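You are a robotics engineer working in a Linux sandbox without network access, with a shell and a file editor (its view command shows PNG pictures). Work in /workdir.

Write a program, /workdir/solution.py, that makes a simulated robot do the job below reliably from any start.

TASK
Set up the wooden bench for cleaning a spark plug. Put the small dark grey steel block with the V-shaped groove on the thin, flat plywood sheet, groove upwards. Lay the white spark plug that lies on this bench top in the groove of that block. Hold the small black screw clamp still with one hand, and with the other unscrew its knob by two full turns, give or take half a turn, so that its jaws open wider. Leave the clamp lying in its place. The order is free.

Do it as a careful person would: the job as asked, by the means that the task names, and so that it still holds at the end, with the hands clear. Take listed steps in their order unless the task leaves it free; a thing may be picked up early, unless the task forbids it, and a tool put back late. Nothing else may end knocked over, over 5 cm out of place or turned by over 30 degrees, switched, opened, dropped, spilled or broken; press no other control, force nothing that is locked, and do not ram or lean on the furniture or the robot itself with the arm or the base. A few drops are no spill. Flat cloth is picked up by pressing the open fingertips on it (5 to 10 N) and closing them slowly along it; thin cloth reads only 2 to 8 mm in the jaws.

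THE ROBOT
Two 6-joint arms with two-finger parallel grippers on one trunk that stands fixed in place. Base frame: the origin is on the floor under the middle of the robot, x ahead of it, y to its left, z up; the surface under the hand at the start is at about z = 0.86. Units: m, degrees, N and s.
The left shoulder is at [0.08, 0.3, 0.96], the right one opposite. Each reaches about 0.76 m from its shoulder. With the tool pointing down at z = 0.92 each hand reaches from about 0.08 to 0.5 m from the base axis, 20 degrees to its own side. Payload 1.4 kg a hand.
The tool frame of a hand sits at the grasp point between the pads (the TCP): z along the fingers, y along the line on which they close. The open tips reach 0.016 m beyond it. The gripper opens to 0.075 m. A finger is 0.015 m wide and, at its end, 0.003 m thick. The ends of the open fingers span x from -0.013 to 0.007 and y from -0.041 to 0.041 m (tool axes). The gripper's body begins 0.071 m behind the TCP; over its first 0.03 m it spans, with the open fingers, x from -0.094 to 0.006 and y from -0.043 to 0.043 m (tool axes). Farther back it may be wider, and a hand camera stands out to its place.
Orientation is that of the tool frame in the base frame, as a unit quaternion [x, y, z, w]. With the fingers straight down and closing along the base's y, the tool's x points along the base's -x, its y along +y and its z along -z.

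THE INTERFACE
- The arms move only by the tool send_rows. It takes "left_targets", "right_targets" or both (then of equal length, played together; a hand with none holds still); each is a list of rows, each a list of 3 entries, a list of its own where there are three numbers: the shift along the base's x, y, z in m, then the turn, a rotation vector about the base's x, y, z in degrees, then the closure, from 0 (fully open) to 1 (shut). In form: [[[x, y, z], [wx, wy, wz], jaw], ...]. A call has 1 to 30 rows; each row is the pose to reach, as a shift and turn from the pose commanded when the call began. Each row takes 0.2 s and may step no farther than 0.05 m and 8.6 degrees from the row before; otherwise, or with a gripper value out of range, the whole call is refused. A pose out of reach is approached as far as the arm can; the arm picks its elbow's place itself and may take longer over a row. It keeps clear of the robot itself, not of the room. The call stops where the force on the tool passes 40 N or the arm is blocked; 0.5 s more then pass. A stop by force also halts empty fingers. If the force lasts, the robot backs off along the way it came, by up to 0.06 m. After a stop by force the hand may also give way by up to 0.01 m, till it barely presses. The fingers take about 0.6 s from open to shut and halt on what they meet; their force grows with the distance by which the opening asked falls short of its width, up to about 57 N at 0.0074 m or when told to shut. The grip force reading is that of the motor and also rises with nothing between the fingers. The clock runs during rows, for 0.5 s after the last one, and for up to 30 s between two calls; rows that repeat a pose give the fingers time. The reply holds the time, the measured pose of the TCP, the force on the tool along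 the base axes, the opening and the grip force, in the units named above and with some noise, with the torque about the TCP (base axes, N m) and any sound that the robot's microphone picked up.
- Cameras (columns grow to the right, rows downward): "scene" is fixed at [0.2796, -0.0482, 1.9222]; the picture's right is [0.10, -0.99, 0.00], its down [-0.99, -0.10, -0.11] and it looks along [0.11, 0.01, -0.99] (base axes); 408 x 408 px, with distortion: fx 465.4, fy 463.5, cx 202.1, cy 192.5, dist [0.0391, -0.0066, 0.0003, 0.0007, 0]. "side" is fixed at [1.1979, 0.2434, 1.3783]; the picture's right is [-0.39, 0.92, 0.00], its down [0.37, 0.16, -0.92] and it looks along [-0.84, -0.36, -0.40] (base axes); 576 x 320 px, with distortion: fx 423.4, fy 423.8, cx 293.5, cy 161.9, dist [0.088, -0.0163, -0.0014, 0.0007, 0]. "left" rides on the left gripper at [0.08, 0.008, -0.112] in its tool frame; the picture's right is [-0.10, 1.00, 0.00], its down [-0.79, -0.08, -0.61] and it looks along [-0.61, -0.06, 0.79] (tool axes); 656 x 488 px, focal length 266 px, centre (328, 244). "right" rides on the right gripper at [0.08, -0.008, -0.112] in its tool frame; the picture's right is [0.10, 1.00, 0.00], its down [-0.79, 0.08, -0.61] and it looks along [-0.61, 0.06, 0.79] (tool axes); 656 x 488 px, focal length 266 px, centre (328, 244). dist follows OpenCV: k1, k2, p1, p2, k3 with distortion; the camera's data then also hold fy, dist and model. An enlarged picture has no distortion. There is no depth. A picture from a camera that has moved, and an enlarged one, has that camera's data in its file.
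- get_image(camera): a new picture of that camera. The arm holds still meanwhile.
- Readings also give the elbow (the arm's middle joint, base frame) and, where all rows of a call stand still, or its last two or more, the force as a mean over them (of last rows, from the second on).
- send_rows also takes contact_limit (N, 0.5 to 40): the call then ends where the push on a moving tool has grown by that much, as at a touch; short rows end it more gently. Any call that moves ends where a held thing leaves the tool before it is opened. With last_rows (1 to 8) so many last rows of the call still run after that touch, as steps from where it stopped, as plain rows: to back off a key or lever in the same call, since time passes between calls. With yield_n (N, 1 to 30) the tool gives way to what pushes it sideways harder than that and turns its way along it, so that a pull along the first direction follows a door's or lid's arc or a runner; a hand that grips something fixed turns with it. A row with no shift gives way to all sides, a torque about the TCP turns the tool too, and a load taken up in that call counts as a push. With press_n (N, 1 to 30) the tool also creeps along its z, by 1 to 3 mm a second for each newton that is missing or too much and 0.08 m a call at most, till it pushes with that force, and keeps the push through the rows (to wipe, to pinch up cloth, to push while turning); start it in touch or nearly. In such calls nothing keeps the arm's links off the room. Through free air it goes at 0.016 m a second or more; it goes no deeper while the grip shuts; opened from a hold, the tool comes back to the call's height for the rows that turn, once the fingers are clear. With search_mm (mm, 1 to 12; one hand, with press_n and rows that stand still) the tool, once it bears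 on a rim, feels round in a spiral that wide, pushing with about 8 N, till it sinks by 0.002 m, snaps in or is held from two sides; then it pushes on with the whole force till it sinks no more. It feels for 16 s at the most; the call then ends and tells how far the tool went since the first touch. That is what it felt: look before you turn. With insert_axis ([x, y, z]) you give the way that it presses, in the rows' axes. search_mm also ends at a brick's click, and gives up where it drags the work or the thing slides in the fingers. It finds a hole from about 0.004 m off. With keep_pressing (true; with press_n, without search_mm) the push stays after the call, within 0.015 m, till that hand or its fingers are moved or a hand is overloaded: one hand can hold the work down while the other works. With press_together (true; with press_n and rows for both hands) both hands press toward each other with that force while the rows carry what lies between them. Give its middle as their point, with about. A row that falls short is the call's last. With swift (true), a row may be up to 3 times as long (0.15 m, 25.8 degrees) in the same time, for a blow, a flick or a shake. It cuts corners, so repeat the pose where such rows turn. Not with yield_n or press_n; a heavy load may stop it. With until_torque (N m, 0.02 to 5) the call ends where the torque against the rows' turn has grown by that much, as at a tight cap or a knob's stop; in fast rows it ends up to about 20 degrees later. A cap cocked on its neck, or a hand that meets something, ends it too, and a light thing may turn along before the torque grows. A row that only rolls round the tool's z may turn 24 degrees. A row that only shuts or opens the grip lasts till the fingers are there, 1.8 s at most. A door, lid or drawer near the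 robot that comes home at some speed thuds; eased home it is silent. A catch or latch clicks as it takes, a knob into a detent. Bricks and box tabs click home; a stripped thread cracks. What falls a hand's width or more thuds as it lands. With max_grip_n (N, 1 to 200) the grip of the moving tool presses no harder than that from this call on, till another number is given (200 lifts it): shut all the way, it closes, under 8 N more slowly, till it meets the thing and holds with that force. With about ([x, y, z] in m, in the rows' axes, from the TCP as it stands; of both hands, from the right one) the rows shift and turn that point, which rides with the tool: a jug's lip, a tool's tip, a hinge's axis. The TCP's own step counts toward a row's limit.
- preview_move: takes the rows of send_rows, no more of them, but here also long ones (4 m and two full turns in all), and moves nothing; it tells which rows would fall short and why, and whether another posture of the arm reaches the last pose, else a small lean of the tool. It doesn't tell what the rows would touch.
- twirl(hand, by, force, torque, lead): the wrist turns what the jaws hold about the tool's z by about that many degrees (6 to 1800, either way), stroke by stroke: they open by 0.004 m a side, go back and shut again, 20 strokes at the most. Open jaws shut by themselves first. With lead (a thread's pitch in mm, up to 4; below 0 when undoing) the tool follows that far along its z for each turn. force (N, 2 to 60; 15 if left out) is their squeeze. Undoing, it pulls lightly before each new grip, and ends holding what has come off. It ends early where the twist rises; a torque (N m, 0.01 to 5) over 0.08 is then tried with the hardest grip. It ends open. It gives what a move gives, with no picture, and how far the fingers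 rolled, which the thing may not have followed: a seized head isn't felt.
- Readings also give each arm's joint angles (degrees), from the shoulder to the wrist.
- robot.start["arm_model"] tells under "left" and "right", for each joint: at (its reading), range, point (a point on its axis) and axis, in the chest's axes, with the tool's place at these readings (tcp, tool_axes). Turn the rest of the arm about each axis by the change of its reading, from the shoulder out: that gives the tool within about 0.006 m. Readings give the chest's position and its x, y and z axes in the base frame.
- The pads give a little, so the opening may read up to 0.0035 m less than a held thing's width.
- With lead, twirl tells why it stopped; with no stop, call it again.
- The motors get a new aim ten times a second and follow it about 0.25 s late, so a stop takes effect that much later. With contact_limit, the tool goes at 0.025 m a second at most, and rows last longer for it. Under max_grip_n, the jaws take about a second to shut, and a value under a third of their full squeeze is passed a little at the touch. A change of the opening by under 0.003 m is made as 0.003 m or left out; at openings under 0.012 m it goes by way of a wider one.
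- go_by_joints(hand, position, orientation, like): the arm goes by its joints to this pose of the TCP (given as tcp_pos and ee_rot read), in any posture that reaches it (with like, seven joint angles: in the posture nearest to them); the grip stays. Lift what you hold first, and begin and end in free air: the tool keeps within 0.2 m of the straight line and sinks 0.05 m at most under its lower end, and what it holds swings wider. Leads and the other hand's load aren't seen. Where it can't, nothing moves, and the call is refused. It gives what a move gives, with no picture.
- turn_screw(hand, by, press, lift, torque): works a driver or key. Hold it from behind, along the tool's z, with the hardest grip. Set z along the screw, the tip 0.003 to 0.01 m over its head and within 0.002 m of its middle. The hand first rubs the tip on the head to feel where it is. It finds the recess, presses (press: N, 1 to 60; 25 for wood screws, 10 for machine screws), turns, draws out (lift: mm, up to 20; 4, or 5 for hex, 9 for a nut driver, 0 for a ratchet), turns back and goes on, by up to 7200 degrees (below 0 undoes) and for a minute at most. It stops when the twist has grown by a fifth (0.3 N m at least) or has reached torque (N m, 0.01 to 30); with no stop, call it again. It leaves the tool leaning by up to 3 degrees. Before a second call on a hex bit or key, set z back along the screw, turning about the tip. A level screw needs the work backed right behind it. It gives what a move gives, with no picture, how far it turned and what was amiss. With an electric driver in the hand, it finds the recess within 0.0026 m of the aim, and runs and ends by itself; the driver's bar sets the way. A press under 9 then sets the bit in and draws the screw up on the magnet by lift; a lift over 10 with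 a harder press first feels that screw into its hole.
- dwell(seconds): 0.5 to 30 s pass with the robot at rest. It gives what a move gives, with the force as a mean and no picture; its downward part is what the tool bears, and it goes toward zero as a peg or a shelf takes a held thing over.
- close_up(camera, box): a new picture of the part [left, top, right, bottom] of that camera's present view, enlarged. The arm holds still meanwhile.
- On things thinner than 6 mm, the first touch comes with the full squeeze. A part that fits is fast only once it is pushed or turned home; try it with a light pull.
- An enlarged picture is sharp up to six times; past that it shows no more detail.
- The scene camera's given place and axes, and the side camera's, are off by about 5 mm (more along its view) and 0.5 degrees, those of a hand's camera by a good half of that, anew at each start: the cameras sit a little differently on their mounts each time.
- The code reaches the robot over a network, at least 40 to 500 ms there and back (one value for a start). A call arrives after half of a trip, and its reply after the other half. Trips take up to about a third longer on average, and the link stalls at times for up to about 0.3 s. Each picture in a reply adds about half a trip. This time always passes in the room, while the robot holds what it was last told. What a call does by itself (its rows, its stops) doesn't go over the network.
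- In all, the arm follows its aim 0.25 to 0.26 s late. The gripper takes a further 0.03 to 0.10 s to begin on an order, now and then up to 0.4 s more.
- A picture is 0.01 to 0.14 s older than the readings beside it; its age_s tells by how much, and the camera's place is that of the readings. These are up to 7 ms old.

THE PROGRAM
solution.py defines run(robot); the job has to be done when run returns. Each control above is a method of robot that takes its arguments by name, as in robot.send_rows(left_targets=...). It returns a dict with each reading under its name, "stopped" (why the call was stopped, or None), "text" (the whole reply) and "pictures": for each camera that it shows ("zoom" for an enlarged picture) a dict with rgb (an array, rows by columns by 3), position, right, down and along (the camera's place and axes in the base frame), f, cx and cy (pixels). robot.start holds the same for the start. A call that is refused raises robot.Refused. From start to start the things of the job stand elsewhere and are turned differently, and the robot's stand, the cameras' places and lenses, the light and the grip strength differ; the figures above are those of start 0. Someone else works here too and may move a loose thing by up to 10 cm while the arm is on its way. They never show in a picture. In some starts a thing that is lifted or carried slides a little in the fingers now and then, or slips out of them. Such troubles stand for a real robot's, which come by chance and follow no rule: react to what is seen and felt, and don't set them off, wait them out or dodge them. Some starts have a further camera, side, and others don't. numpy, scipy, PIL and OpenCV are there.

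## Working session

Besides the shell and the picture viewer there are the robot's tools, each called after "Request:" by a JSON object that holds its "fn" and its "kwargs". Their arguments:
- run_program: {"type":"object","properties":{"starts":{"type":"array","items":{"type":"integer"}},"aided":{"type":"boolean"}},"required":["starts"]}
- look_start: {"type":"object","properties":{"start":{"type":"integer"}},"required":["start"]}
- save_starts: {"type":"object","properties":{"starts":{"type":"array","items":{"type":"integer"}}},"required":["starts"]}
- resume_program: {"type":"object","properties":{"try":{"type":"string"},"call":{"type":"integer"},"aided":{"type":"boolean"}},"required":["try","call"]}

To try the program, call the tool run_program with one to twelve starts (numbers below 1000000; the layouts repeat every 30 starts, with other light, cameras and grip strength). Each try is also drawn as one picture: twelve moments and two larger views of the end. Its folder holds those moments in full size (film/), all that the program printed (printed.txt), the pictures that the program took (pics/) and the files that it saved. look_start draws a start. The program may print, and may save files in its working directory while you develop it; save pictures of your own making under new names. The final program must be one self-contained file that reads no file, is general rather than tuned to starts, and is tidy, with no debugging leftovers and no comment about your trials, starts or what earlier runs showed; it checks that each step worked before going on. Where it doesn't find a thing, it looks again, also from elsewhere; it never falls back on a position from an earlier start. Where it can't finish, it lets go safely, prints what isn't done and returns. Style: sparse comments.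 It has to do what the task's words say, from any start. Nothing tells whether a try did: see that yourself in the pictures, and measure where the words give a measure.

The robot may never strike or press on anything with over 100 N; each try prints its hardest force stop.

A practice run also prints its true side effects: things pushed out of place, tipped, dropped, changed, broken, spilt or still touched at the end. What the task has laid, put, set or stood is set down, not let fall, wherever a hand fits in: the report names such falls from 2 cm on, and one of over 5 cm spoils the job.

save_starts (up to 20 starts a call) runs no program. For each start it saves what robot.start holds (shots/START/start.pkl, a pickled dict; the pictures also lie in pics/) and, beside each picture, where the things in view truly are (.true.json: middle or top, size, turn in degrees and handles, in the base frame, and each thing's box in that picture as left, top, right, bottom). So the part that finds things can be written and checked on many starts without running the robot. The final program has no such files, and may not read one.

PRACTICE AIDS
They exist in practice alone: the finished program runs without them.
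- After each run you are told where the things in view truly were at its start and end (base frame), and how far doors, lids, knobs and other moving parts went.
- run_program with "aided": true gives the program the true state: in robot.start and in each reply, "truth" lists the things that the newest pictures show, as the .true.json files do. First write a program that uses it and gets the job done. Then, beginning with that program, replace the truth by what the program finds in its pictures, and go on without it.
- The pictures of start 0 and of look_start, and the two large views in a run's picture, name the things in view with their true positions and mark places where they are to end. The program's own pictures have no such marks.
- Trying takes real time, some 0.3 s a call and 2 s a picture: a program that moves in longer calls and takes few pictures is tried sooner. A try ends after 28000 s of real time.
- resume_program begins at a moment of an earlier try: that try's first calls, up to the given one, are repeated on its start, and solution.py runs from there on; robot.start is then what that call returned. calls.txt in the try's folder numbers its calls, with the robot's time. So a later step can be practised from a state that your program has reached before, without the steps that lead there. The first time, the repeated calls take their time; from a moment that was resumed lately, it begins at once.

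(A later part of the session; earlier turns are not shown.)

```bash
cd /workdir && cat src/h_eyes.py src/i_bench.py src/j_clamp.py
```

```text
# ---------------------------------------------------------------- looking

# For each thing: its origin's height over the bench, the search's grain (mm), its step of yaw, the yaw
# after which the thing looks the same, and how far (m) one perspective of it serves.
SEARCH = dict(stand=(0, 3, 4, 180, 0.05), sheet=(0, 3.5, 1.5, 180, 0.2), block=(0, 1.5, 7.5, 180, 0.05),
              plug=(9 * MM, 1.5, 7.5, 360, 0.1), clamp=(STAND_SIZE[2] + 9 * MM, 2, 4, 360, 0.13))
LEAST = dict(stand=0.35, sheet=0.35, block=0.33, plug=0.33, clamp=0.4, screw=0.3, left=0.25, right=0.25)
SURE = dict(stand=0.55, sheet=0.55, block=0.4, plug=0.42, clamp=0.52)
FOUND = spread((20, 20, 0.4), (0.3, 0.3, 4))


class Eyes:
    """Takes pictures, finds the things in them and tells the belief."""

    def __init__(self, robot, belief, arms):
        self.robot, self.belief, self.arms = robot, belief, arms
        self.whole = {camera: View(picture, camera) for camera, picture in robot.start['pictures'].items()}
        self.fixed = [camera for camera in ('scene', 'side') if camera in self.whole]
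        self.offsets = {hand: (self.whole[hand].pose @ inverse(MOUNTS[hand]))[:3, 3] - arms[hand].reading[:3, 3]
                        for hand in HANDS}

    def snap(self, camera, points=None):
        """A picture of a camera, enlarged round the given points of the room."""
        whole, box = self.whole[camera], None
        if points is not None:
            at = np.clip(whole.pixels(apply(inverse(self.belief.camera(whole)), points)), 0, whole.size)
            share = np.clip((np.ptp(at, axis=0) / whole.size).max(), 0.3 if camera in HANDS else 1 / 6, 1)
            size = share * whole.size
            corner = np.clip((at.min(0) + at.max(0) - size) / 2, 0, whole.size - size)
            box = np.r_[corner, corner + size].round().astype(int).tolist() if share < 0.9 else None
        if box is None:
            view = View(self.robot.get_image(camera=camera)['pictures'][camera], camera)
        else:
            view = View(self.robot.close_up(camera=camera, box=box)['pictures']['zoom'], camera)
        if camera in HANDS:
            arm = self.arms[camera]
            arm.locate(shift(*-self.offsets[camera]) @ view.pose @ inverse(MOUNTS[camera]), arm.q)
            self.belief.note_look(camera)
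        self.mask(view)
        return view

    def mask(self, view):
        """Cover what the arms hide."""
        back = inverse(self.belief.camera(view))
        for hand, arm in self.arms.items():
            for part in finger_parts(arm.width, grown=0.7 if hand == view.camera else 3) + HAND_BODY:
                view.cover(apply(back @ arm.tool, part * MM))
            if hand != view.camera:
                centres, radii = arm_balls(self.belief, hand, arm.q, arm.width)
                for centre, radius in zip(apply(back, centres[0]), radii):
                    if radius > 0.011 and centre[2] > 2 * radius:
                        view.cover(centre + radius * bevelled_box((-1, -1, -1), (1, 1, 1), 1, 2))

    def group(self, view, names):
        back = inverse(self.belief.camera(view))
        return Group(view, [SHAPES.get(name, FINGER_TIPS) for name in names],
                     [(shape, back @ self.belief.place(other)) for other, shape in SHAPES.items()
                      if other not in names and other in self.belief and other != 'sheet' and names[0] in SHAPES])

    def best_fit(self, view, names):
        """Seek things (or a hand's tips) that keep together. Returns the score and what belief.learn takes."""
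        group = self.group(view, names)
        expected = priors, _, covariance = self.belief.expect(view, names)
        middle = apply(priors[0], group.shapes[0].corners.mean(0))
        if middle[2] < 0.04:
            return 0.0, None
        pixel = view.f * MM / middle[2]
        lever = np.zeros((2, len(covariance)))
        lever[:, :6] = np.c_[np.eye(2), -middle[:2] / middle[2]] @ np.c_[np.eye(3), -skew(middle - priors[0][:3, 3])]
        sideways = lever @ covariance @ lever.T
        gain = covariance @ lever.T @ np.linalg.inv(sideways)
        radius, starts = 3.5 * np.sqrt(np.linalg.eigvalsh(sideways)[-1]) / MM, [priors]
        draws = np.random.default_rng(0).multivariate_normal(np.zeros(len(covariance)), covariance, 50) * 1.3
        guesses = [priors] + [all_nudged(priors, draw) for draw in draws - draws @ (gain @ lever).T]
        corners = np.array([view.pixels(apply(guess[0], group.shapes[0].corners)) for guess in guesses])
        blur = np.linalg.norm(corners[1:] - corners[0], axis=2).mean() / pixel
        if radius > 3 or blur > 1:
            hits = search(view, map(group.outline, guesses[:1 + int(8 * blur)]), radius * pixel, 4,
                          max(1, np.clip(blur / 2, 0.7, 2) * pixel))
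            starts += [all_nudged(guesses[number], gain @ pixels * MM / pixel) for _, number, pixels in hits]
        best = 0.0, None
        for poses in starts:
            poses, known = group.fit(poses, priors, covariance, (5, 3) * int(blur > 2.5) + (2, 1.3, 0.9, 0.6, 0.6))
            scores, shares = group.agreement(poses)
            step = differences(poses, priors)
            score = (scores @ shares / (shares.sum() + 1e-9) * min(1, shares.mean() / 0.5) ** 0.5
                     - 0.004 * max(0, step @ np.linalg.solve(covariance, step) - 3 * len(names)))
            if score > best[0]:
                best = score, (expected, poses, known)
        return best

    def match(self, view, *names, least=LEAST):
        """Take in where the view shows the things, if it does."""
        score, found = self.best_fit(view, names)
        if score > least[names[0]]:
            self.belief.learn(*found)
        return score > least[names[0]]

    def calibrate(self, hand):
        """Find from the open fingertips how the camera sits on the hand."""
        tips = apply(self.arms[hand].tool, FINGER_TIPS.corners)
        view = self.snap(hand, np.vstack([tips + 0.01, tips - 0.01]))
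        view.covered[:] = 0
        self.match(view, hand)

    def round_things(self, names, margin=0.015):
        boxes = [box_round(self.belief.place(name), SHAPES[name].corners) for name in names]
        return np.vstack([apply(T, (half + margin) * list(itertools.product((-1, 1), repeat=3))) for T, half in boxes])

    def look(self, camera, *names, least=LEAST):
        """A close look at things that keep together; tells whether they were seen."""
        margin = 0.008 + 3 * self.belief.doubt(self.whole[camera], names[0])
        return self.match(self.snap(camera, self.round_things(names, margin)), *names, least=least)

    def candidates(self, view, name, middle, radius):
        """Likely poses, with scores, of a thing that lies within a square of the bench."""
        height, grain, step, period, serves = SEARCH[name]
        shape, middle, tiles = SHAPES[name], np.r_[middle[:2], BENCH_Z + height], int(np.ceil(radius / serves))
        flat = view.levelled(self.belief.camera(view), middle, radius + np.abs(shape.corners).max(), grain * MM)
        back = inverse(flat.pose)
        for other in ('stand', 'clamp') if name != 'stand' else ():
            if other in self.belief:
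                flat.cover(apply(back @ self.belief.place(other), SHAPES[other].corners * 1.03))
        spots = ((np.arange(tiles) + 0.5) * 2 / tiles - 1) * radius
        guesses = [back @ shift(*middle + (x, y, 0)) @ spin('z', yaw)
                   for x in spots for y in spots for yaw in np.arange(0, period, step)]
        found, group = [], Group(flat, [shape])
        for score, number, pixels in search(flat, (group.outline([T]) for T in guesses), radius / tiles / grain / MM, 100):
            T = shift(*pixels * grain * MM) @ guesses[number]
            found.append((score * (0.2 + on_wood(flat, group.outline([T])) if name in SMALL else 1), flat.pose @ T))
        return found

    def find(self, name, camera, squares):
        """Search squares (middle, radius) of the bench for a thing and look closely at the likeliest places."""
        self.belief.forget(name)
        found, tried, best = [], [], (LEAST[name], None, None)
        for middle, radius in squares:
            corners = np.r_[middle[:2], BENCH_Z + SEARCH[name][0]] + (radius + 0.03) * np.array(
                [(x, y, 0) for x in (-1, 1) for y in (-1, 1)])
            found += self.candidates(self.snap(camera, corners), name, middle, radius)
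        found.sort(key=lambda f: -f[0])
        for score, T in found:
            if len(tried) == 4 or score < (0.5 if best[1] is None else 0.8) * found[0][0]:
                break
            if any(distance(T, other)[0] < 0.015 and abs(T[:3, 0] @ other[:3, 0]) > 0.9 for other in tried):
                continue
            tried.append(T)
            self.belief.put(name, self.belief.supported(name, T), FOUND)
            view = self.snap(camera, self.round_things([name]))
            score, fitted = self.best_fit(view, [name])
            if score > best[0] and name in SMALL:
                score *= 0.2 + on_wood(view, self.group(view, [name]).outline(fitted[1]))
            if score > best[0]:
                best = score, self.belief.place(name), fitted
        self.belief.forget(name)
        if best[1] is not None:
            self.belief.put(name, best[1], FOUND)
            self.belief.learn(*best[2])
        return name in self.belief


# ---------------------------------------------------------------- getting about the bench

PARK = np.radians([-55, 10, 75, 80, 90, 0])
# The squares of the bench (middle, radius) that are searched for each thing.
SQUARES = {**dict.fromkeys(('clamp', 'stand'), [((0.58, 0.05), 0.22)]),
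           'sheet': [((0.5, y), 0.2) for y in (-0.25, 0.15)],
           **dict.fromkeys(SMALL, [((0.5, y), 0.16) for y in (0.05, 0.35, -0.25)])}


class Bench:
    """The robot at the bench: what it believes, and the moves and looks that all steps share."""

    def __init__(self, robot):
        self.belief = Belief({hand: Chain(robot.start, hand) for hand in HANDS})
        self.arms = {hand: Arm(robot, self.belief, hand) for hand in HANDS}
        for arm, other in itertools.permutations(self.arms.values()):
            arm.other = other
            arm.read(robot.start)
        self.eyes = Eyes(robot, self.belief, self.arms)

    def room(self, arm, without=()):
        return Room(self.belief, arm.hand, without, (arm.other.q, arm.other.width))

    def go(self, arm, q):
        arm.follow(self.room(arm).route(arm.q, q, max(arm.width, arm.asked))[1:])

    def park(self, arm):
        if np.abs(arm.q - PARK).max() > 0.1:
            self.go(arm, PARK)

    def begin(self):
        for hand, arm in self.arms.items():
            self.eyes.calibrate(hand)
            arm.follow([arm.solve(shift(z=0.06) @ arm.tool)[0], np.r_[arm.q[0], PARK[1:]], PARK])

    def withdraw(self, arm):
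        """Let go, back out along the fingers and park."""
        if np.abs(arm.q - PARK).max() > 0.1:
            arm.release()
            q, reached = self.belief.solve(arm.hand, [arm.tool @ shift(z=-back) for back in np.arange(1, 9) * 5 * MM], arm.q, 0)
            if reached[0]:
                arm.follow(q[reached], 0.4)
            self.park(arm)

    def recover(self):
        """Get both hands clear after a mishap; a hand that grips goes last."""
        self.belief.distrust()
        for arm in sorted(self.arms.values(), key=lambda arm: not arm.asked):
            for _ in range(3):
                with suppress(Failed):
                    self.withdraw(arm)
                    break

    def survey(self, *names):
        """See whether the things are where they are believed to be, and seek those that are not."""
        for name in names:
            if name in self.belief:
                self.belief.reseat(name, LYING)
                if self.eyes.look('scene', name, least=SURE) or self.inspect(name):
                    continue
            if not any(found and (name not in SMALL or self.inspect(name)) for found in self.searches(name)):
                self.belief.forget(name)
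                raise Failed(f'the {name} is not found')

    def searches(self, name):
        """Search for a thing with the fixed cameras, then with the hands'; yields whether each search found it."""
        squares = SQUARES[name]
        if name == 'stand' and 'clamp' in self.belief:
            squares = [(self.belief.place('clamp')[:2, 3], 0.05)]
        for camera in self.eyes.fixed:
            yield self.eyes.find(name, camera, squares)
        for middle, radius in squares:
            yield from self.glances((*middle, BENCH_Z), lambda hand: self.eyes.find(name, hand, [(middle, radius)]), 0.2)

    def inspect(self, name):
        """Whether the nearer hand's camera shows a thing where it is believed to be."""
        return next(self.glances(self.belief.place(name)[:3, 3], lambda hand: self.eyes.look(hand, name)), False)

    def glances(self, point, look, gap=0.12):
        """Yields what look(hand) gives from above the point for each hand that gets there, the nearer first."""
        for arm in sorted(self.arms.values(), key=lambda arm: np.linalg.norm(point - arm.chain.points[0])):
            if self.viewpoint(arm, point, gap):
                seen = look(arm.hand)
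                self.park(arm)
                yield seen

    def viewpoint(self, arm, point, gap=0.12):
        """Go where the hand's camera has a point in clear view from above; tells whether there is such a place."""
        away = point - arm.chain.points[0]
        yaw = np.degrees(np.arctan2(away[1], away[0]))
        poses = [shift(*point) @ spin('z', yaw + swing) @ spin('y', 180 - lean) @ shift(-0.02, 0, -gap)
                 for swing in (0, 15, -15) for lean in (30, 40, 20, 50, 10, 60, 0)]
        q, reached = self.belief.solve(arm.hand, poses)
        reached &= self.room(arm).clearance(q, max(arm.width, arm.asked)) > 0.035
        if reached.any():
            self.go(arm, q[reached.argmax()])
        return reached.any()

    def approach(self, arm, aim, stops, *names):
        """Bring a hand to the pose that aim() gives, looking at the thing from each stop (back, up) on the way."""
        for count, (back, up) in enumerate(stops):
            stop = shift(z=up) @ aim() @ shift(z=-back)
            if count:
                arm.slide(stop)
            else:
                q, reached = self.belief.solve(arm.hand, stop, margin=np.radians(2))
                if not reached[0]:
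                    raise Failed(f'the {names[0]} is out of reach')
                self.go(arm, q[0])
            if not self.eyes.look(arm.hand, *names):
                raise Failed(f'the {names[0]} is not where it was')
        if self.room(arm, names).clearance(arm.solve(aim()), arm.asked, grazing=True) < 0:
            raise Failed(f'there is no room to grasp the {names[0]}')
        arm.slide(aim())
        arm.settle(aim())


# ---------------------------------------------------------------- the clamp

CLAMP = 'clamp', 'screw', 'stand'
TURNS = 2
STROKE = 45
BAR_JAWS, KNOB_JAWS = 0.038, 0.025
HOLD_STOPS = ((0.06, 0.05), (0.035, 0))
KNOB_STOPS = ((0.04, 0.04), (0.025, 0))


def hold_pose(clamp, along, angle, side):
    """A level hand with a finger above and one below the back bar, where that juts out over the stand."""
    z, y = np.array([np.cos(np.radians(angle)), np.sin(np.radians(angle)), 0]), UP * side
    return clamp @ pose(np.array([along, -0.027, 0]) - 0.016 * z, np.c_[np.cross(y, z), y, z])


def knob_pose(screw, slope, roll=0):
    """A hand that slopes down to the knob and is rolled about the screw; its tips keep just above the stand."""
    return (screw @ shift(KNOB_END + 7 * MM, SCREW_Y) @ spin('x', roll) @ shift(z=-2.5 * MM)
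            @ spin('y', 90 + slope) @ shift(-5 * MM, 0, -15 * MM))


class Clamp:
    """Holds the clamp with one hand and strokes its knob round with the other."""
    words = 'the clamp is not unscrewed by two turns'

    def __init__(self, bench):
        self.bench, self.belief, self.eyes = bench, bench.belief, bench.eyes
        self.begun, self.travel, self.met = None, 0.0, False

    def plan(self):
        belief, clamp, plans = self.belief, self.belief.place('clamp'), []
        for (holder, turner), slope in itertools.product(itertools.permutations(HANDS), (25, 30, 35, 40)):
            poses = [knob_pose(clamp, slope, roll) for roll in (-STROKE / 2, 0, STROKE / 2)]
            poses += [shift(z=up) @ poses[1] @ shift(z=-back) for back, up in KNOB_STOPS]
            turning, reached = belief.solve(turner, poses)
            if not reached.all():
                continue
            gap = Room(belief, turner, CLAMP).clearance(turning, KNOB_JAWS).min()
            for grip in itertools.product((-0.02, 0, 0.02), (50, 60, 70, 80), (1, -1)):
                poses = [shift(z=up) @ hold_pose(clamp, *grip) @ shift(z=-back) for back, up in ((0, 0),) + HOLD_STOPS]
                holding, reached = belief.solve(holder, poses)
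                if reached.all():
                    gaps = (gap, Room(belief, holder, ('clamp', 'screw')).clearance(holding, BAR_JAWS, touching=True).min() + 0.01,
                            Room(belief, turner, SHAPES, (holding[0], 0.018)).clearance(turning, KNOB_JAWS, touching=True).min())
                    merit = min(min(gaps), 0.02) - 1e-4 * (abs(slope - 30) + abs(grip[1] - 70) / 4) - grip[0] / 50
                    plans.append((merit, holder, grip, turner, slope))
        if not plans or max(plans)[0] < 0:
            raise Failed('the clamp cannot be reached with both hands')
        return max(plans)[1:]

    def measure(self, camera):
        """Find from above how far the screw has come out; tells whether it was seen."""
        self.belief.put('screw', shift(-(self.begun or 0) - self.travel), spread((2.5, 0.05, 0.05), 0.02), 'clamp')
        self.belief.reseat('clamp', spread((2, 2, 0.5), (0.4, 0.4, 1.5)))
        if not self.eyes.look(camera, 'clamp', 'screw', least=SURE):
            return False
        out = -self.belief.local('screw')[0, 3]
        self.begun = out if self.begun is None else self.begun
        self.travel = out - self.begun
        return True

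    def turns_left(self):
        return TURNS - self.travel / PITCH

    def close_enough(self):
        """Once the aim is met, later measurements may scatter more widely."""
        self.met = abs(self.turns_left()) < (0.35 if self.met else 0.15)
        return self.met

    def done(self):
        self.bench.survey('clamp', 'stand')
        if not (self.measure('scene') or any(self.bench.glances(
                self.belief.place('clamp')[:3, 3], lambda hand: self.eyes.look(hand, *CLAMP) and self.measure(hand)))):
            raise Failed('the screw of the clamp is not seen')
        return self.close_enough()

    def do(self):
        bench, belief, eyes = self.bench, self.belief, self.eyes
        holder, grip, turner, slope = self.plan()
        holder, turner = bench.arms[holder], bench.arms[turner]
        holder.asked, turner.asked = BAR_JAWS, KNOB_JAWS
        for arm in (turner, holder):
            if bench.viewpoint(arm, belief.place('clamp')[:3, 3]):
                eyes.look(arm.hand, *CLAMP)
            if arm is turner:
                bench.park(arm)
        bench.approach(holder, lambda: hold_pose(belief.place('clamp'), *grip), HOLD_STOPS, *CLAMP)
        holder.grip(25)
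        if not 0.013 < holder.width < 0.023:
            raise Failed('the frame of the clamp is not in the jaws')
        belief.loosen('clamp', spread(1, 1))
        eyes.look(holder.hand, *CLAMP)
        for _ in range(5):
            bench.approach(turner, lambda: knob_pose(belief.place('screw'), slope), KNOB_STOPS, *CLAMP)
            self.stroke(turner, slope, 360 * np.clip(self.turns_left(), -1, 1.1))
            turner.slide(turner.tool @ shift(z=-0.03))
            if not self.measure('scene') or self.close_enough():
                break
        bench.withdraw(turner)
        bench.withdraw(holder)

    def stroke(self, arm, slope, degrees):
        """Turn the knob open by so many degrees (shut, if below 0); ends early where the jaws keep missing it."""
        def arc(begin, end):
            screw = self.belief.place('screw') @ shift(deeper, 0, -deeper / 2)
            return [knob_pose(screw, slope, roll) for roll in np.linspace(begin, end, 6)[1:]]

        count = int(np.ceil(abs(degrees) / STROKE))
        half, roll, deeper = degrees / count / 2, 0, 0
        while count and deeper < 7 * MM:
            arm.follow(arm.solve(arc(roll, half)), 0.7)
            arm.settle(arc(roll, half)[-1], 1.5 * MM, 2)
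            arm.grip(12)
            if 0.013 < arm.width < 0.02:
                arm.follow(arm.solve(arc(half, -half)), 0.7, free=False)
                gained = 2 * half / 360 * PITCH
                self.belief.anchors['screw'] = shift(-gained) @ self.belief.anchors['screw']
                self.travel, roll, count = self.travel + gained, -half, count - 1
            else:
                roll, deeper = half, deeper + 2 * MM
            arm.release()
        arm.follow(arm.solve(arc(roll, 0)), 0.7)
```

```bash
cd /workdir && cat src/k_plan.py src/l_carry.py src/z_run.py; cat dev_tail.py
```

```text
# ---------------------------------------------------------------- planning to carry a thing

PAD = shift(z=-10.5 * MM)
PICK_STOPS = ((0.035, 0.035), (0.02, 0.01))
CARRY, HOVER = 0.018, 0.02
RELAY_COST = 3.0


class Grasps(NamedTuple):
    """Tool poses in a thing's axes, the thing's width between the jaws, and their opening beforehand."""
    poses: np.ndarray
    widths: np.ndarray
    openings: np.ndarray


def grasps(rows):
    return Grasps(*map(np.array, zip(*rows)))


GRASPS = dict(
    block=grasps((shift(z=13 * MM) @ spin('z', yaw) @ spin('y', pitch) @ PAD, width, width + 0.018)
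                 for yaw, width in zip((0, 90, 180, 270), [BLOCK_SIZE[1], BLOCK_SIZE[0]] * 2) for pitch in range(0, 360, 15)),
    plug=grasps((spin('x', roll) @ shift(z=(3.5 * abs(np.sin(np.radians(lean))) + abs(roll) / 10) * MM)
                 @ spin('z', yaw) @ spin('y', 180 - lean) @ PAD, 0.018, 0.036 - abs(roll) / 5000)
                for yaw in (0, 180) for lean in range(-45, 46, 15) for roll in (0, -15, 15, -30, 30)))
# The turns that leave a thing as good as before.
ALIKE = dict(block=[spin('z', yaw) for yaw in (0, 180)], plug=[spin('x', roll) for roll in (0, -15, 15, -30, 30)])


def plug_beds():
    """Where the plug may lie in the block's axes."""
    return np.array([spin('z', yaw) @ shift(-5 * MM, 0, BED_HEIGHT) @ alike for yaw in (0, 180) for alike in ALIKE['plug']])


class Move(NamedTuple):
    cost: float
    hand: str
    grasp: int
    goal: np.ndarray


class Planner:
    """Chooses the hand, the grasp and the goal for carrying a thing."""

    def __init__(self, belief, name):
        self.belief, self.name, self.grasps = belief, name, GRASPS[name]
        self.shunned = {hand: np.zeros(len(self.grasps.poses)) for hand in HANDS}

    def costs(self, hand, places, slant, without=(), use=True):
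        """How awkward each grasp is at each place; slant is how far the jaws' line may be from level."""
        tools = np.asarray(places)[:, None] @ self.grasps.poses
        leans, slants = np.degrees(np.arccos(np.clip(-tools[..., 2, 2], -1, 1))), np.degrees(np.arcsin(np.abs(tools[..., 2, 1])))
        chain, costs = self.belief.chains[hand], np.full(leans.shape, np.inf)
        at = np.nonzero(use & (leans < 55) & (slants < slant) & chain.near(tools))
        if not len(at[0]):
            return costs
        q, reached = self.belief.solve(hand, tools[at])
        at, q = tuple(index[reached] for index in at), q[reached]
        (back, up), farther = PICK_STOPS[0], shift(z=HOVER) @ tools[at]
        reached = self.belief.solve(hand, shift(z=up) @ tools[at] @ shift(z=-back), q)[1]
        farther[:, :3, 3] += 0.012 * unit(farther[:, :3, 3] - chain.points[1])
        reached &= self.belief.solve(hand, farther, q, np.radians(2))[1]
        room, gaps = Room(self.belief, hand, (self.name, *without), (PARK, OPEN)), np.zeros(len(q))
        for opening in np.unique(self.grasps.openings[at[1]]):
            same = self.grasps.openings[at[1]] == opening
            gaps[same] = room.clearance(q[same], opening, grazing=True)
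        spare = np.degrees(np.minimum(q - chain.low, chain.high - q).min(1))
        costs[at] = np.where(reached & (gaps > 3 * MM), (leans[at] / 45) ** 2 + (slants[at] / 15) ** 2 + (q[:, 5] / 2.5) ** 2
                             + np.maximum(1 - spare / 20, 0) + np.maximum(2 - gaps / 0.008, 0), np.inf)
        return costs + 5 * self.grasps.widths

    def moves(self, hands, starts, goals, prices, without=()):
        """For each start the cheapest direct move to one of the goals, which have their own prices."""
        best = [Move(np.inf, None, 0, None)] * len(starts)
        for hand in hands:
            picks = self.costs(hand, starts, 35 if self.name == 'plug' else 20) + self.shunned[hand]
            drops = self.costs(hand, goals, 20, without, np.isfinite(picks).any(0)) + np.reshape(prices, (-1, 1))
            totals = picks + drops.min(0)
            for k, grasp in enumerate(totals.argmin(1)):
                if totals[k, grasp] < best[k].cost:
                    best[k] = Move(totals[k, grasp], hand, grasp, goals[drops[:, grasp].argmin()])
        return best

    def front(self, round_stand=0.0):
        """How near to the robot the bench is known to reach: as near as anything that lies on it."""
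        return min(self.belief.place(name)[0, 3] - reach for name, reach in
                   (('stand', STAND_SIZE[0] / 2 + round_stand), ('sheet', 0), ('block', 0), ('plug', 0)) if name in self.belief)

    def rests(self):
        """Free places where the thing may wait to be grasped anew."""
        belief, front = self.belief, self.front()
        room, height = Room(belief, 'left', (self.name,)), BENCH_Z + SEARCH[self.name][0]
        spots = [shift(x, y, height) for x in (front, front + 0.04) for y in np.arange(-0.2, 0.25, 0.04)]
        spots = [T for T in spots if room.distances(T[:3, 3]) > 0.05 and abs(belief.inside_sheet(T)) > 0.04]
        return np.array([belief.supported(self.name, T) @ spin('z', yaw) for T in spots for yaw in range(0, 360, 30)])

    def plan(self, hands, goals, prices, without=()):
        """The move to make now, and whether it ends at a goal rather than at a rest on the way."""
        start = [self.belief.place(self.name)]
        direct, = self.moves(hands, start, goals, prices, without)
        if direct.cost > np.min(prices) + RELAY_COST + 1:
            rests = self.rests()
            onward = np.array([move.cost for move in self.moves(HANDS, rests, goals, prices, without)]) + RELAY_COST
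            rests, onward = rests[np.isfinite(onward)], onward[np.isfinite(onward)]
            if len(rests):
                alike = np.array(ALIKE[self.name])
                relay, = self.moves(hands, start, (rests[:, None] @ alike).reshape(-1, 4, 4), np.repeat(onward, len(alike)))
                if relay.cost < direct.cost:
                    return relay, False
        if direct.hand is None:
            raise Failed(f'no hand can bring the {self.name} to its place')
        return direct, True


def block_goals(belief):
    """Places for the block on the sheet, priced by how well the plug can then be laid."""
    sheet, layer = belief.place('sheet'), Planner(belief, 'plug')
    room, front = Room(belief, 'left', ('block',)), layer.front()
    spots = [sheet @ shift(x, y, SHEET_SIZE[2]) for x in np.linspace(-1, 1, 6) * (SHEET_SIZE[0] / 2 - 0.045)
             for y in np.linspace(-1, 1, 4) * (SHEET_SIZE[1] / 2 - 0.045)]
    goals = np.array([T @ spin('z', yaw) for T in spots if T[0, 3] > front - 0.01 and room.distances(T[:3, 3]) > 0.06
                      for yaw in range(0, 180, 20)])
    if not len(goals):
        raise Failed('there is no free place on the sheet')
    beds, prices = plug_beds(), np.full(len(goals), 3 * RELAY_COST)
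    for hand in HANDS:
        picks = layer.costs(hand, [belief.place('plug')], 35, ('block',))[0] if 'plug' in belief else np.inf
        level = np.abs(layer.grasps.poses[:, 2, 1]) < 0.01
        drops = layer.costs(hand, (goals[:, None] @ beds).reshape(-1, 4, 4), 20, ('block',), np.isfinite(picks) | level)
        picks = np.minimum(picks, np.where(level, np.min(picks, initial=RELAY_COST) + RELAY_COST, np.inf))
        prices = np.minimum(prices, (picks + drops).reshape(len(goals), -1).min(1))
    prices += [0.03 / belief.inside_sheet(T) for T in goals]
    return (goals[:, None] @ ALIKE['block']).reshape(-1, 4, 4), np.repeat(prices, 2)


# ---------------------------------------------------------------- carrying a thing

HELD = spread((3, 0.4, 3), (2, 6, 1))


class Carrier:
    """Picks a thing up, carries it low over the bench and sets it down on its base."""
    name = base = None

    def __init__(self, bench):
        self.bench, self.belief, self.eyes = bench, bench.belief, bench.eyes
        self.planner = Planner(self.belief, self.name)

    def do(self):
        belief, name = self.belief, self.name
        move, final = self.planner.plan(HANDS, *self.goals())
        arm = self.bench.arms[move.hand]
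        for thing in (self.base, name) if final and self.base in SMALL else (name,):
            if self.bench.viewpoint(arm, belief.place(thing)[:3, 3], 0.1) and not self.eyes.look(arm.hand, thing):
                raise Failed(f'the {thing} is not where it was')
        move, final = self.planner.plan([arm.hand], *self.goals())
        self.planner.shunned[arm.hand][move.grasp] += 0.3
        base = self.base if final else None
        place = inverse(belief.place(base)) @ move.goal
        home = self.pick(arm, move.grasp)
        try:
            self.carry(arm, move.goal, base)
            self.align(arm, place, base)
        except Failed:
            if self.holds(arm):
                self.carry(arm, home, None)
                self.set_down(arm, home, None)
            raise
        else:
            self.set_down(arm, place, base)
        finally:
            if belief.parents[name] == arm.hand:
                belief.forget(name)
        self.bench.withdraw(arm)

    def holds(self, arm):
        return abs(arm.width - self.width) < 4.5 * MM

    def pick(self, arm, number):
        """Grasp the thing and lift it; returns where it lay."""
        belief, name = self.belief, self.name
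        grasp, self.width, arm.asked = (values[number] for values in self.planner.grasps)
        self.bench.approach(arm, lambda: belief.place(name) @ grasp, PICK_STOPS, name)
        arm.grip(30)
        if not self.holds(arm):
            raise Failed(f'the {name} is not in the jaws')
        home, self.meant = belief.place(name), inverse(grasp)
        off = difference(inverse(arm.tool) @ home, self.meant) * [1, 0, 1, 0, 1, 0]
        belief.put(name, nudged(self.meant, off), HELD, arm.hand)
        return home

    def hand_for(self, T):
        """The hand's pose that has the held thing at T. The jaws keep it in their plane."""
        return T @ inverse(nudged(self.meant, difference(self.belief.local(self.name), self.meant) * [1, 1, 1, 0, 1, 0]))

    def way(self, arm, goal, base):
        """Joint waypoints to above the goal: as low, level and straight as the things on the bench allow."""
        belief, room = self.belief, self.bench.room(arm, (base,) * (base in SMALL))
        end, reached = belief.solve(arm.hand, shift(z=HOVER) @ self.hand_for(goal), margin=np.radians(2))
        if not reached[0]:
            raise Failed(f'the place for the {self.name} is out of reach')
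        share = np.linspace(0, 1, 30)
        seeds = np.linspace(arm.q, end[0], len(share))
        swung = belief.bodies(arm.hand, seeds)[0]
        ups = np.einsum('nij,nj->ni', swung[:, :3, :3], unit(np.linspace(swung[0, 2, :3], swung[-1, 2, :3], len(share))))
        load = np.vstack([apply(belief.local(self.name), SHAPES[self.name].points[::5]), hand_balls(arm.width)[0][:4]])
        line, bump = np.linspace(swung[0, :3, 3], swung[-1, :3, 3], len(share)), np.minimum(1.5 * np.sin(np.pi * share), 1)
        across, length = unit(np.cross(line[-1] - line[0], UP)), np.linalg.norm(line[-1] - line[0])
        front, ways = min(line[:, 0].min(), self.planner.front(0.06)), []
        for levelled, lift, swerve in itertools.product((1, 0), (0, 0.015, 0.04, 0.1), np.arange(-0.12, 0.13, 0.02)):
            tools = np.array([nudged(T, np.r_[0, 0, 0, levelled * np.cross(up, UP)]) for T, up in zip(swung, ups)])
            around = load @ tools[:, :3, :3].transpose(0, 2, 1)
            lowest = BENCH_Z + CARRY - around[..., 2].min(1)
            ramps = line[[0, -1], 2:] - lowest[[0, -1], None], length * np.array([share, 1 - share]) - [[0], [0.07]]
            tools[:, :3, 3] = line + swerve * bump[:, None] * across
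            tools[:, 2, 3] = lowest + lift * bump + np.maximum(ramps[0] - 0.5 * np.maximum(ramps[1], 0), 0).max(0)
            cost = abs(swerve) + 3 * lift + 0.06 * (1 - levelled) + 3 * max(front - tools[:, 0, 3].min(), 0)
            if ways and cost > min(way[0] for way in ways):
                continue
            q, reached = belief.solve(arm.hand, tools, seeds, np.radians(1))
            gaps = np.minimum(room.distances(around + tools[:, None, :3, 3]).min(1), room.clearance(q, arm.width, True))
            if reached.all() and np.abs(np.diff(q, axis=0)).max() < 0.4 and gaps.min() > min(*gaps[[0, -1]] - 3 * MM, 4 * MM):
                ways.append((cost + 40 * np.maximum(0.016 - gaps, 0).mean(), q))
        if not ways:
            raise Failed(f'there is no free way for the {self.name}')
        return min(ways, key=lambda way: way[0])[1]

    def carry(self, arm, goal, base):
        bottom = apply(self.belief.place(self.name), SHAPES[self.name].corners)[:, 2].min()
        if bottom < BENCH_Z + CARRY - 5 * MM:
            arm.slide(shift(z=CARRY) @ arm.tool, 0.3)
        if self.holds(arm):
            arm.follow(self.way(arm, goal, base)[1:], 0.6)
        if not self.holds(arm):
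            raise Failed(f'the {self.name} has slipped')

    def align(self, arm, place, base):
        """Look at the held thing and its base until the one is above its place on the other."""
        for _ in range(3):
            self.eyes.look(arm.hand, self.name)
            cameras = [arm.hand] if base in SMALL else self.eyes.fixed + [arm.hand]
            if base and not any(self.eyes.look(camera, base) for camera in cameras):
                raise Failed(f'the {base} is not where it was')
            for camera in self.eyes.fixed if base in SMALL else ():
                self.eyes.look(camera, self.name, least=SURE)
            hover = shift(z=HOVER) @ self.hand_for(self.belief.place(base) @ place)
            if distance(hover, arm.tool)[0] < 5 * MM:
                return
            arm.slide(hover)

    def set_down(self, arm, place, base):
        def hand(height):
            return shift(z=height) @ self.hand_for(self.belief.place(base) @ place)

        arm.slide(hand(9 * MM))
        arm.settle(hand(9 * MM))
        if base in SMALL and self.eyes.look(arm.hand, base):
            arm.settle(hand(9 * MM), 0.8 * MM)
        # Over the groove the fingertips would land on the block's rims before the plug is pressed in.
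        low = hand(2 * MM if base in SMALL else -2 * MM)
        arm.slide(low, 0.15, free=False)
        arm.settle(low, 2.5 * MM, 1)
        arm.release()
        goal = self.belief.place(base) @ place
        self.belief.put(self.name, shift(*goal[:3, 3]) @ spin('z', heading(goal)), spread((3, 3, 0.6), (0.5, 0.5, 3)))


class BlockCarrier(Carrier):
    name, base = 'block', 'sheet'
    words = 'the block does not stand on the sheet'

    def done(self):
        self.bench.survey('sheet', 'block')
        with suppress(Failed):
            self.bench.survey('plug')
        block = self.belief.place('block')
        return tilt(block) < 10 and min(self.belief.inside_sheet(block @ pose(corner)) for corner in BLOCK.corners) > 3 * MM

    def goals(self):
        return block_goals(self.belief)


class PlugCarrier(Carrier):
    name, base = 'plug', 'block'
    words = 'the plug does not lie in the groove'

    def done(self):
        if 'plug' not in self.belief:
            raise Failed('the plug is not found')
        plug = inverse(self.belief.place('block')) @ self.belief.place('plug')
        return (np.abs(plug[:3, 3] - BED_HEIGHT * UP) < (0.02, 0.005, 0.006)).all() and abs(plug[0, 0]) > 0.97

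    def goals(self):
        return self.belief.place('block') @ plug_beds(), 0, ('block',)


# ---------------------------------------------------------------- the job

def attempt(bench, steps, tries):
    """Work at the first of the steps that is not seen to be done until all are; returns those that are left."""
    for left in range(tries, -1, -1):
        todo = list(steps)
        try:
            while todo and todo[0].done():
                todo.pop(0)
            if not (todo and left):
                break
            todo[0].do()
        except Failed as trouble:
            print(f'Trouble: {trouble}.')
            bench.recover()
    return todo


def run(robot):
    bench = Bench(robot)
    jobs = [Clamp(bench)], [BlockCarrier(bench), PlugCarrier(bench)]
    try:
        bench.begin()
    except Failed:
        bench.recover()
    for tries in (6, 2):
        undone = [step.words for steps in jobs for step in attempt(bench, steps, tries * len(steps))]
    print('Not done: ' + '; '.join(undone) + '.' if undone else 'The bench is set up.')


# ======== development hooks
import json, time, traceback, os
np.set_printoptions(suppress=True, linewidth=220, precision=2)
LOG = open(os.environ.get('DEVLOG', 'log.txt'), 'w')
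STATE = dict(n=0, t=0, pics=0, truth={})
def P(*a): print(f"[{STATE['n']} t{STATE['t']:.0f}]", *a, file=LOG, flush=True)
def fmt(T): return f"({T[0,3]*1000:.1f},{T[1,3]*1000:.1f},{T[2,3]*1000:.1f} h{heading(T):.1f} t{tilt(T):.1f})"
class Recorder:
    def __init__(self, robot):
        self.robot, self.start, self.Refused = robot, robot.start, robot.Refused
        self.file = open('replies.txt', 'w') if 'DEVLOG' not in os.environ else None
        self.keep('start', {}, robot.start)
    def keep(self, name, kw, r):
        for t in r.get('truth') or []: STATE['truth'][t['name']] = t
        if self.file:
            r = dict(r); r['pictures'] = {k: dict(v, rgb=None) for k, v in r.get('pictures', {}).items()}
            print(json.dumps((name, kw, r), default=lambda a: a.tolist()), file=self.file, flush=True)
    def __getattr__(self, name):
        def call(**kw):
            r = getattr(self.robot, name)(**kw)
            STATE['n'] += 1; STATE['t'] = r.get('t', STATE['t']); STATE['last'] = r
            self.keep(name, kw, r)
            if r.get('stopped'): P('STOPPED', r['stopped'])
            return r
        return call
def draw(group, poses, col):
    im = group.view.rgb.copy(); im[group.view.covered > 0] = im[group.view.covered > 0] * .8 + [0, 0, 50]
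    for e in group.edges(poses):
        e = e.only(e.free & group.view.shows(e.pixels))
        for (u, v), oo in zip(e.pixels, e.outline):
            cv2.circle(im, (int(u * 8), int(v * 8)), 7, col if oo else (0, 160, 255), -1, cv2.LINE_AA, 3)
    return im
def wrap(cls, name):
    def deco(f):
        old = getattr(cls, name)
        setattr(cls, name, lambda *a, **k: f(old, *a, **k))
    return deco
OUT = os.environ.get('DEVOUT', '.')
@wrap(Eyes, 'best_fit')
def _(old, self, view, names):
    t0 = time.process_time(); score, found = old(self, view, names)
    STATE['pics'] += 1; g = self.group(view, names)
    priors = self.belief.expect(view, names)[0]
    poses = found[1] if found else priors
    d = difference(poses[0], priors[0]); sc, sh = g.agreement(poses)
    P(f"fit#{STATE['pics']} {view.camera}:{'+'.join(names)} score {score:.2f} {sc} {sh} step {(d[:3]*1000).round(1)} {np.degrees(d[3:]).round(1)} at {fmt(self.belief.camera(view) @ poses[0])} {time.process_time()-t0:.1f}s")
    im = draw(g, poses, (0, 255, 0) if score > LEAST[names[0]] else (255, 0, 0))
    cv2.putText(im, f"{STATE['pics']} {view.camera}:{names[0]} {score:.2f}", (4, 22), 0, .7, (255, 255, 0), 2)
    cv2.imwrite(f"{OUT}/fit{STATE['pics']:03d}.jpg", im[..., ::-1])
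    return score, found
@wrap(Eyes, 'find')
def _(old, self, name, camera, squares):
    t0 = time.process_time(); ok = old(self, name, camera, squares)
    P('find', name, camera, ok, fmt(self.belief.place(name)) if ok else '', f'{time.process_time()-t0:.1f}s')
    return ok
@wrap(Eyes, 'candidates')
def _(old, self, view, name, middle, radius):
    c = old(self, view, name, middle, radius); out = []
    for s, T in c:
        if all(distance(T, U)[0] > .015 for _, U in out): out.append((s, T))
    P('  cand', name, ' '.join(f'{s:.2f}{fmt(T)}' for s, T in out[:3]))
    return c
@wrap(Arm, 'settle')
def _(old, self, target, *a, **k):
    n = STATE['n']; before = difference(target, self.tool); m = old(self, target, *a, **k); d = difference(target, self.tool)
    P(f"settle {self.hand} {STATE['n']-n} calls, before {before[:3]*1000} left {d[:3]*1000} {np.degrees(d[3:])} sag {np.degrees(self.sag)}")
    return m
@wrap(Arm, 'jaws')
def _(old, self, width, *a, **k):
    old(self, width, *a, **k); r = STATE['last']
    P(f"jaws {self.hand} {width*1000:.0f} {a} -> {self.width*1000:.1f} grip {r[self.hand+'_gripper_force']} F {r[self.hand+'_wrist_force']} tool {fmt(self.tool)}")
@wrap(Planner, 'plan')
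def _(old, self, *a):
    m, fin = old(self, *a); G = self.grasps.poses[m.grasp]
    P('PLAN', self.name, m.hand, f'cost {m.cost:.1f} w{self.grasps.widths[m.grasp]}', 'pick', fmt(self.belief.place(self.name) @ G), 'drop', fmt(m.goal @ G), 'goal', fmt(m.goal), 'final', fin)
    return m, fin
@wrap(Clamp, 'measure')
def _(old, self, *a):
    guess = self.travel; left = old(self, *a); P(f'MEASURE counted {guess*1000:.2f} seen {self.travel*1000:.2f}' + ('' if left else 'X')); return left
@wrap(Carrier, 'set_down')
def _(old, self, arm, place, base):
    d = difference(self.belief.local(self.name), self.meant); P('SET DOWN', self.name, fmt(self.belief.place(base) @ place), 'in hand', d[:3]*1000, np.degrees(d[3:]), 'width', arm.width)
    old(self, arm, place, base)
@wrap(Failed, '__init__')
def _(old, self, *a):
    P('FAILED', *a); old(self, *a)
_run = run
def run(robot):
    try: _run(Recorder(robot))
    except Exception:
        P(traceback.format_exc()); print(traceback.format_exc().splitlines()[-1])
    P('cpu', time.process_time())
```

```bash
cd /workdir && cat dev.py t11.py t12.py ed.py build.sh; grep -n "FAILED\|PLAN\|find " runs/019_start51/log.txt | head -40; ls runs/019_start51 | head -20
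```

```text
import glob,pickle,json,sys,time
for f in sorted(glob.glob('/workdir/src/[a-y]_*.py')): exec(compile(open(f).read(),f,'exec'))
from sheet import sheet
np.set_printoptions(suppress=True,linewidth=200,precision=4)
def draw(view,items,up=1):
    im=cv2.resize(view.rgb,None,fx=up,fy=up,interpolation=cv2.INTER_CUBIC).copy()
    for shape,T in items:
        p,at,n,t,o,fr=view.edges(shape,T);k=fr&view.shows(at);at=at[k];o=o[k]
        for (u,v),oo in zip((at+.5)*up-.5,o):
            if abs(u)<5000 and abs(v)<5000: cv2.circle(im,(int(u*8),int(v*8)),7,(0,255,0) if oo else (0,160,255),-1,cv2.LINE_AA,3)
    return im
def truth_poses(things):
    T={t['name']:t for t in things};o={}
    def P(n,z,dy=0): 
        c=T[n]['centre'];return shift(c[0],c[1],z)@spin('z',T[n]['yaw']+dy)
    if 'vee block' in T:o['block']=P('vee block',T['vee block']['centre'][2]-.013,90)
    if 'plywood backing board' in T:o['sheet']=P('plywood backing board',.86)
    if 'spark plug' in T:o['plug']=P('spark plug',T['spark plug']['centre'][2])@shift(-.0075)
    if 'small screw clamp' in T:o['clamp']=P('small screw clamp',.944,180)
    if 'salt block' in T:o['stand']=P('salt block',.86,90)
    return o
def load_start(s):
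    st=pickle.load(open(f'shots/{s}/start.pkl','rb'));th=[]
    for f in glob.glob(f'shots/{s}/pics/*.true.json'): th+=json.load(open(f))['things']
    return st,truth_poses(th)
def true_belief(s):
    st,P=load_start(s);B=Belief({h:Chain(st,h) for h in HANDS})
    for n,T in P.items(): B.put(n,T,LYING)
    B.put('screw',np.eye(4),LYING,'clamp')
    return st,P,B
def load_pic(f):
    p=json.load(open(f.replace('.png','.json')));p['rgb']=np.ascontiguousarray(cv2.imread(f)[...,::-1]);return p
def replies(d):
    out=[]
    files=iter(f for f in sorted(glob.glob(d+'/pics/*.png'),key=lambda f:int(f.split('/')[-1].split('_')[0])) if '/000_' not in f)
    for k,l in enumerate(open(d+'/replies.txt')):
        n,kw,r=json.loads(l)
        for c,p in r['pictures'].items():
            p['file']=f'{d}/pics/000_{c}.png' if k==0 else next(files)
            while k and n=='send_rows' and not p['file'].endswith(c+'.png'): p['file']=next(files)
        out.append((n,kw,r))
    return out
def with_rgb(r):
    for p in r['pictures'].values():
        if p['rgb'] is None: p['rgb']=np.ascontiguousarray(cv2.imread(p['file'])[...,::-1])
    return r
class Mosaic:
    """fake robot serving close-ups from recorded mosaics"""
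    replay=1;Refused=RuntimeError
    def __init__(s,n):
        s.start,s.truth=load_start(n);s.big={};s.whole={};cam=None
        for f in sorted(glob.glob(f'runs/009_start{n}/pics/*.png')):
            k,c=f.split('/')[-1][:-4].split('_')
            if int(k)<5: continue
            p=load_pic(f)
            if c!='zoom':
                cam=c;s.whole[cam]=dict(pictures={cam:p});v=View(p);k=6 if cam=='scene' else 4
                s.big[cam]=(v,k,cv2.resize(v.rgb,None,fx=k,fy=k,interpolation=cv2.INTER_CUBIC))
            else:
                v,k,big=s.big[cam];a=v.f*k/p['f']
                M=np.array([[a,0,v.centre[0]*k-a*p['cx']+.5*a-.5],[0,a,v.centre[1]*k-a*p['cy']+.5*a-.5]])
                w=cv2.warpAffine(p['rgb'],M,big.shape[1::-1],borderMode=cv2.BORDER_REPLICATE);m=cv2.warpAffine(np.ones(p['rgb'].shape[:2],np.uint8),M,big.shape[1::-1],flags=cv2.INTER_NEAREST)>0
                big[m]=w[m]
    def get_image(s,camera): return s.whole[camera]
    def close_up(s,camera,box):
        v,k,big=s.big[camera];l,t,r,b=box
        im=cv2.resize(big[t*k:b*k,l*k:r*k],tuple(v.size),interpolation=cv2.INTER_AREA);z=v.size[0]/(r-l)
        im=np.clip(im+np.random.default_rng(0).normal(0,1.5,im.shape),0,255).astype(np.uint8)
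        p=dict(s.whole[camera]['pictures'][camera]);p.pop('dist',None);p.update(rgb=im,f=v.f*z,cx=(v.centre[0]-l)*z,cy=(v.centre[1]-t)*z)
        return dict(pictures=dict(zoom=p))
def rig(robot,last=None):
    belief=Belief({h:Chain(robot.start,h) for h in HANDS});arms={h:Arm(robot,belief,h) for h in HANDS}
    arms['left'].other,arms['right'].other=arms['right'],arms['left']
    for a in arms.values(): a.read(robot.start)
    eyes=Eyes(robot,belief,arms)
    if last:
        for h in HANDS: belief.q[h]=np.radians([-55,9.3,74.8,80.5,90,0])
    return belief,arms,eyes
MOS=[0,1,2,3,5,6,12,13,15,26]

class Replay:
    Refused=RuntimeError
    def __init__(s,d): s.R=replies(d);s.start=with_rgb(s.R[0][2]);s.k=0
    def __getattr__(s,name):
        def call(**kw):
            s.k+=1
            if s.k>=len(s.R): raise SystemExit
            n,_,r=s.R[s.k];assert (n=='send_rows')==(name=='send_rows'),(s.k,n,name)
            r=with_rgb(r)
            if name=='close_up' and 'zoom' not in r['pictures']: r['pictures']['zoom']=r['pictures'][kw['camera']]
            if name=='get_image' and 'zoom' in r['pictures']: r['pictures'][kw['camera']]=r['pictures']['zoom']
            return r
        return call
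def replay(d,hook=None):
    """run that try's own program again on its replies; hook(namespace) may wrap things"""
    import os;os.environ['DEVLOG']='/tmp/replay.log';os.environ['DEVOUT']='/tmp';ns={'__name__':'m'}
    exec(compile(open(d+'/solution.py').read(),'sol','exec'),ns)
    if hook: hook(ns)
    try: ns['run'](Replay(d))
    except SystemExit: pass
    return ns
exec(open('dev.py').read())
def att(T): return f"lean{np.degrees(np.arccos(-T[2,2])):.0f} sl{np.degrees(np.arcsin(abs(T[2,1]))):.0f}"
for s in map(int,sys.argv[1:]) if len(sys.argv)>1 else range(30):
    st,P,B=true_belief(s);out=f'{s}:';t0=time.time()
    if s==0: c=B.chains['left'];print(c.points,apply(inverse(c.tool),c.points[3:]),np.degrees([c.low,c.high]))
    try:
        for name in SMALL:
            for k in range(3):
                pl=Planner(B,name)
                g=block_goals(B) if name=='block' else (B.place('block')@plug_beds(),0,('block',))
                m,fin=pl.plan(HANDS,*g);G=pl.grasps.poses[m.grasp]
                out+=f" | {name} {m.hand[0]} c{m.cost:.1f} w{pl.grasps.widths[m.grasp]*1000:.0f} {att(B.place(name)@G)} -> {att(m.goal@G)}{'' if fin else ' REST'}"
                T=m.goal.copy()
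                if name=='plug': T=shift(*T[:3,3])@spin('z',heading(T))
                B.put(name,T,LYING)
                if fin:break
    except Failed as e: out+=' FAILED '+str(e)
    print(out,f'{time.time()-t0:.1f}s',flush=True)
exec(open('dev.py').read())
class Fake:
    def __init__(s,B,h): s.hand=h;s.width=.02;s.B=B;s.q=PARK;s.other=None
class FB:
    def __init__(s,B): s.belief=B;s.eyes=None
    def room(s,arm,without=()): return Room(s.belief,arm.hand,without,(PARK,OPEN))
for s in map(int,sys.argv[1:]) if len(sys.argv)>1 else range(30):
    st,P,B=true_belief(s);out=f'{s}:';t0=time.time()
    try:
        for C in (BlockCarrier,PlugCarrier):
            name=C.name
            for k in range(3):
                c=C(FB(B));pl=c.planner
                g=block_goals(B) if name=='block' else (B.place('block')@plug_beds(),0,('block',))
                m,fin=pl.plan(HANDS,*g);G=pl.grasps.poses[m.grasp]
                arm=Fake(B,m.hand);arm.width=pl.grasps.widths[m.grasp];arm.q=B.solve(m.hand,shift(z=CARRY)@B.place(name)@G,margin=0)[0][0]
                c.meant=inverse(G);B.put(name,inverse(G),HELD,m.hand)
                q=c.way(arm,m.goal,C.base if fin else None);T=B.bodies(m.hand,q)[0]@inverse(G)
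                bot=np.array([apply(t,SHAPES[name].corners)[:,2].min() for t in T])-.86
                gap=FB(B).room(arm,('block',) if fin else ()).clearance(q,arm.width,True).min()
                out+=f" | {name[0]}{m.hand[0]} h{bot.min()*1000:.0f}..{np.median(bot)*1000:.0f}..{bot.max()*1000:.0f} tilt{max(tilt(t) for t in T):.0f} x{(T[:,0,3].min()-P['stand'][0,3])*1000:.0f} gap{gap*1000:.0f}"
                B.put(name,shift(*m.goal[:3,3])@spin('z',heading(m.goal)),LYING)
                if fin:break
    except Failed as e: out+=' FAILED '+str(e)
    print(out,f'{time.time()-t0:.0f}s',flush=True)
def sub(f,a,b):
    f='/workdir/'+f;s=open(f).read();assert s.count(a)==1,(f,a,s.count(a));open(f,'w').write(s.replace(a,b))
def between(f,a,b,new):
    f='/workdir/'+f;s=open(f).read();i=s.index(a);j=s.index(b,i) if b else len(s);open(f,'w').write(s[:i]+new+s[j:])
#!/bin/bash
# build.sh [main file] : development build
cd /workdir; cat src/[a-y]_*.py ${1:-src/z_run.py} dev_tail.py > solution.py; python -m py_compile solution.py
5:[6 t11] find clamp scene True (599.8,88.9,944.0 h-0.1 t0.0) 1.8s
8:[8 t11] find stand scene True (600.8,102.8,860.0 h-0.1 t0.0) 0.4s
87:[136 t313] find sheet scene True (503.7,-180.3,860.0 h83.1 t0.1) 0.8s
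92:[140 t313] find block scene True (510.2,14.6,860.0 h130.5 t0.0) 2.1s
98:[147 t331] find plug scene True (457.8,107.3,869.0 h-72.8 t0.0) 2.4s
100:[150 t345] PLAN block right cost 3.4 w0.05 pick (505.9,10.6,882.1 h-139.3 t150.0) drop (448.9,-119.2,888.1 h-146.8 t150.1) goal (453.3,-116.4,866.0 h123.2 t0.1) final True
102:[152 t355] PLAN block right cost 3.4 w0.05 pick (505.7,10.6,882.1 h-139.4 t150.0) drop (448.6,-119.3,888.1 h-146.9 t150.1) goal (453.0,-116.4,866.0 h123.1 t0.1) final True
104:[154 t360] FAILED the block is not where it was
115:[168 t383] find block scene False  2.8s
123:[175 t383] find block side True (605.1,23.1,860.0 h133.0 t0.0) 2.7s
126:[181 t405] FAILED no hand can bring the block to its place
131:[189 t424] FAILED no hand can bring the block to its place
136:[197 t444] FAILED no hand can bring the block to its place
141:[205 t465] FAILED no hand can bring the block to its place
146:[213 t486] FAILED no hand can bring the block to its place
151:[221 t506] FAILED no hand can bring the block to its place
156:[229 t527] FAILED no hand can bring the block to its place
161:[237 t548] FAILED no hand can bring the block to its place
165:[240 t548] FAILED no hand can bring the block to its place
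170:[248 t574] FAILED no hand can bring the block to its place
175:[256 t595] FAILED no hand can bring the block to its place
188:[275 t634] FAILED no hand can bring the block to its place
192:[278 t634] FAILED no hand can bring the block to its place
197:[286 t660] FAILED no hand can bring the block to its place
202:[294 t680] FAILED no hand can bring the block to its place
calls.txt
film
film.png
fit001.jpg
fit002.jpg
fit003.jpg
fit004.jpg
fit005.jpg
fit006.jpg
fit007.jpg
fit008.jpg
fit009.jpg
fit010.jpg
fit011.jpg
fit012.jpg
fit013.jpg
fit014.jpg
fit015.jpg
fit016.jpg
fit017.jpg
```

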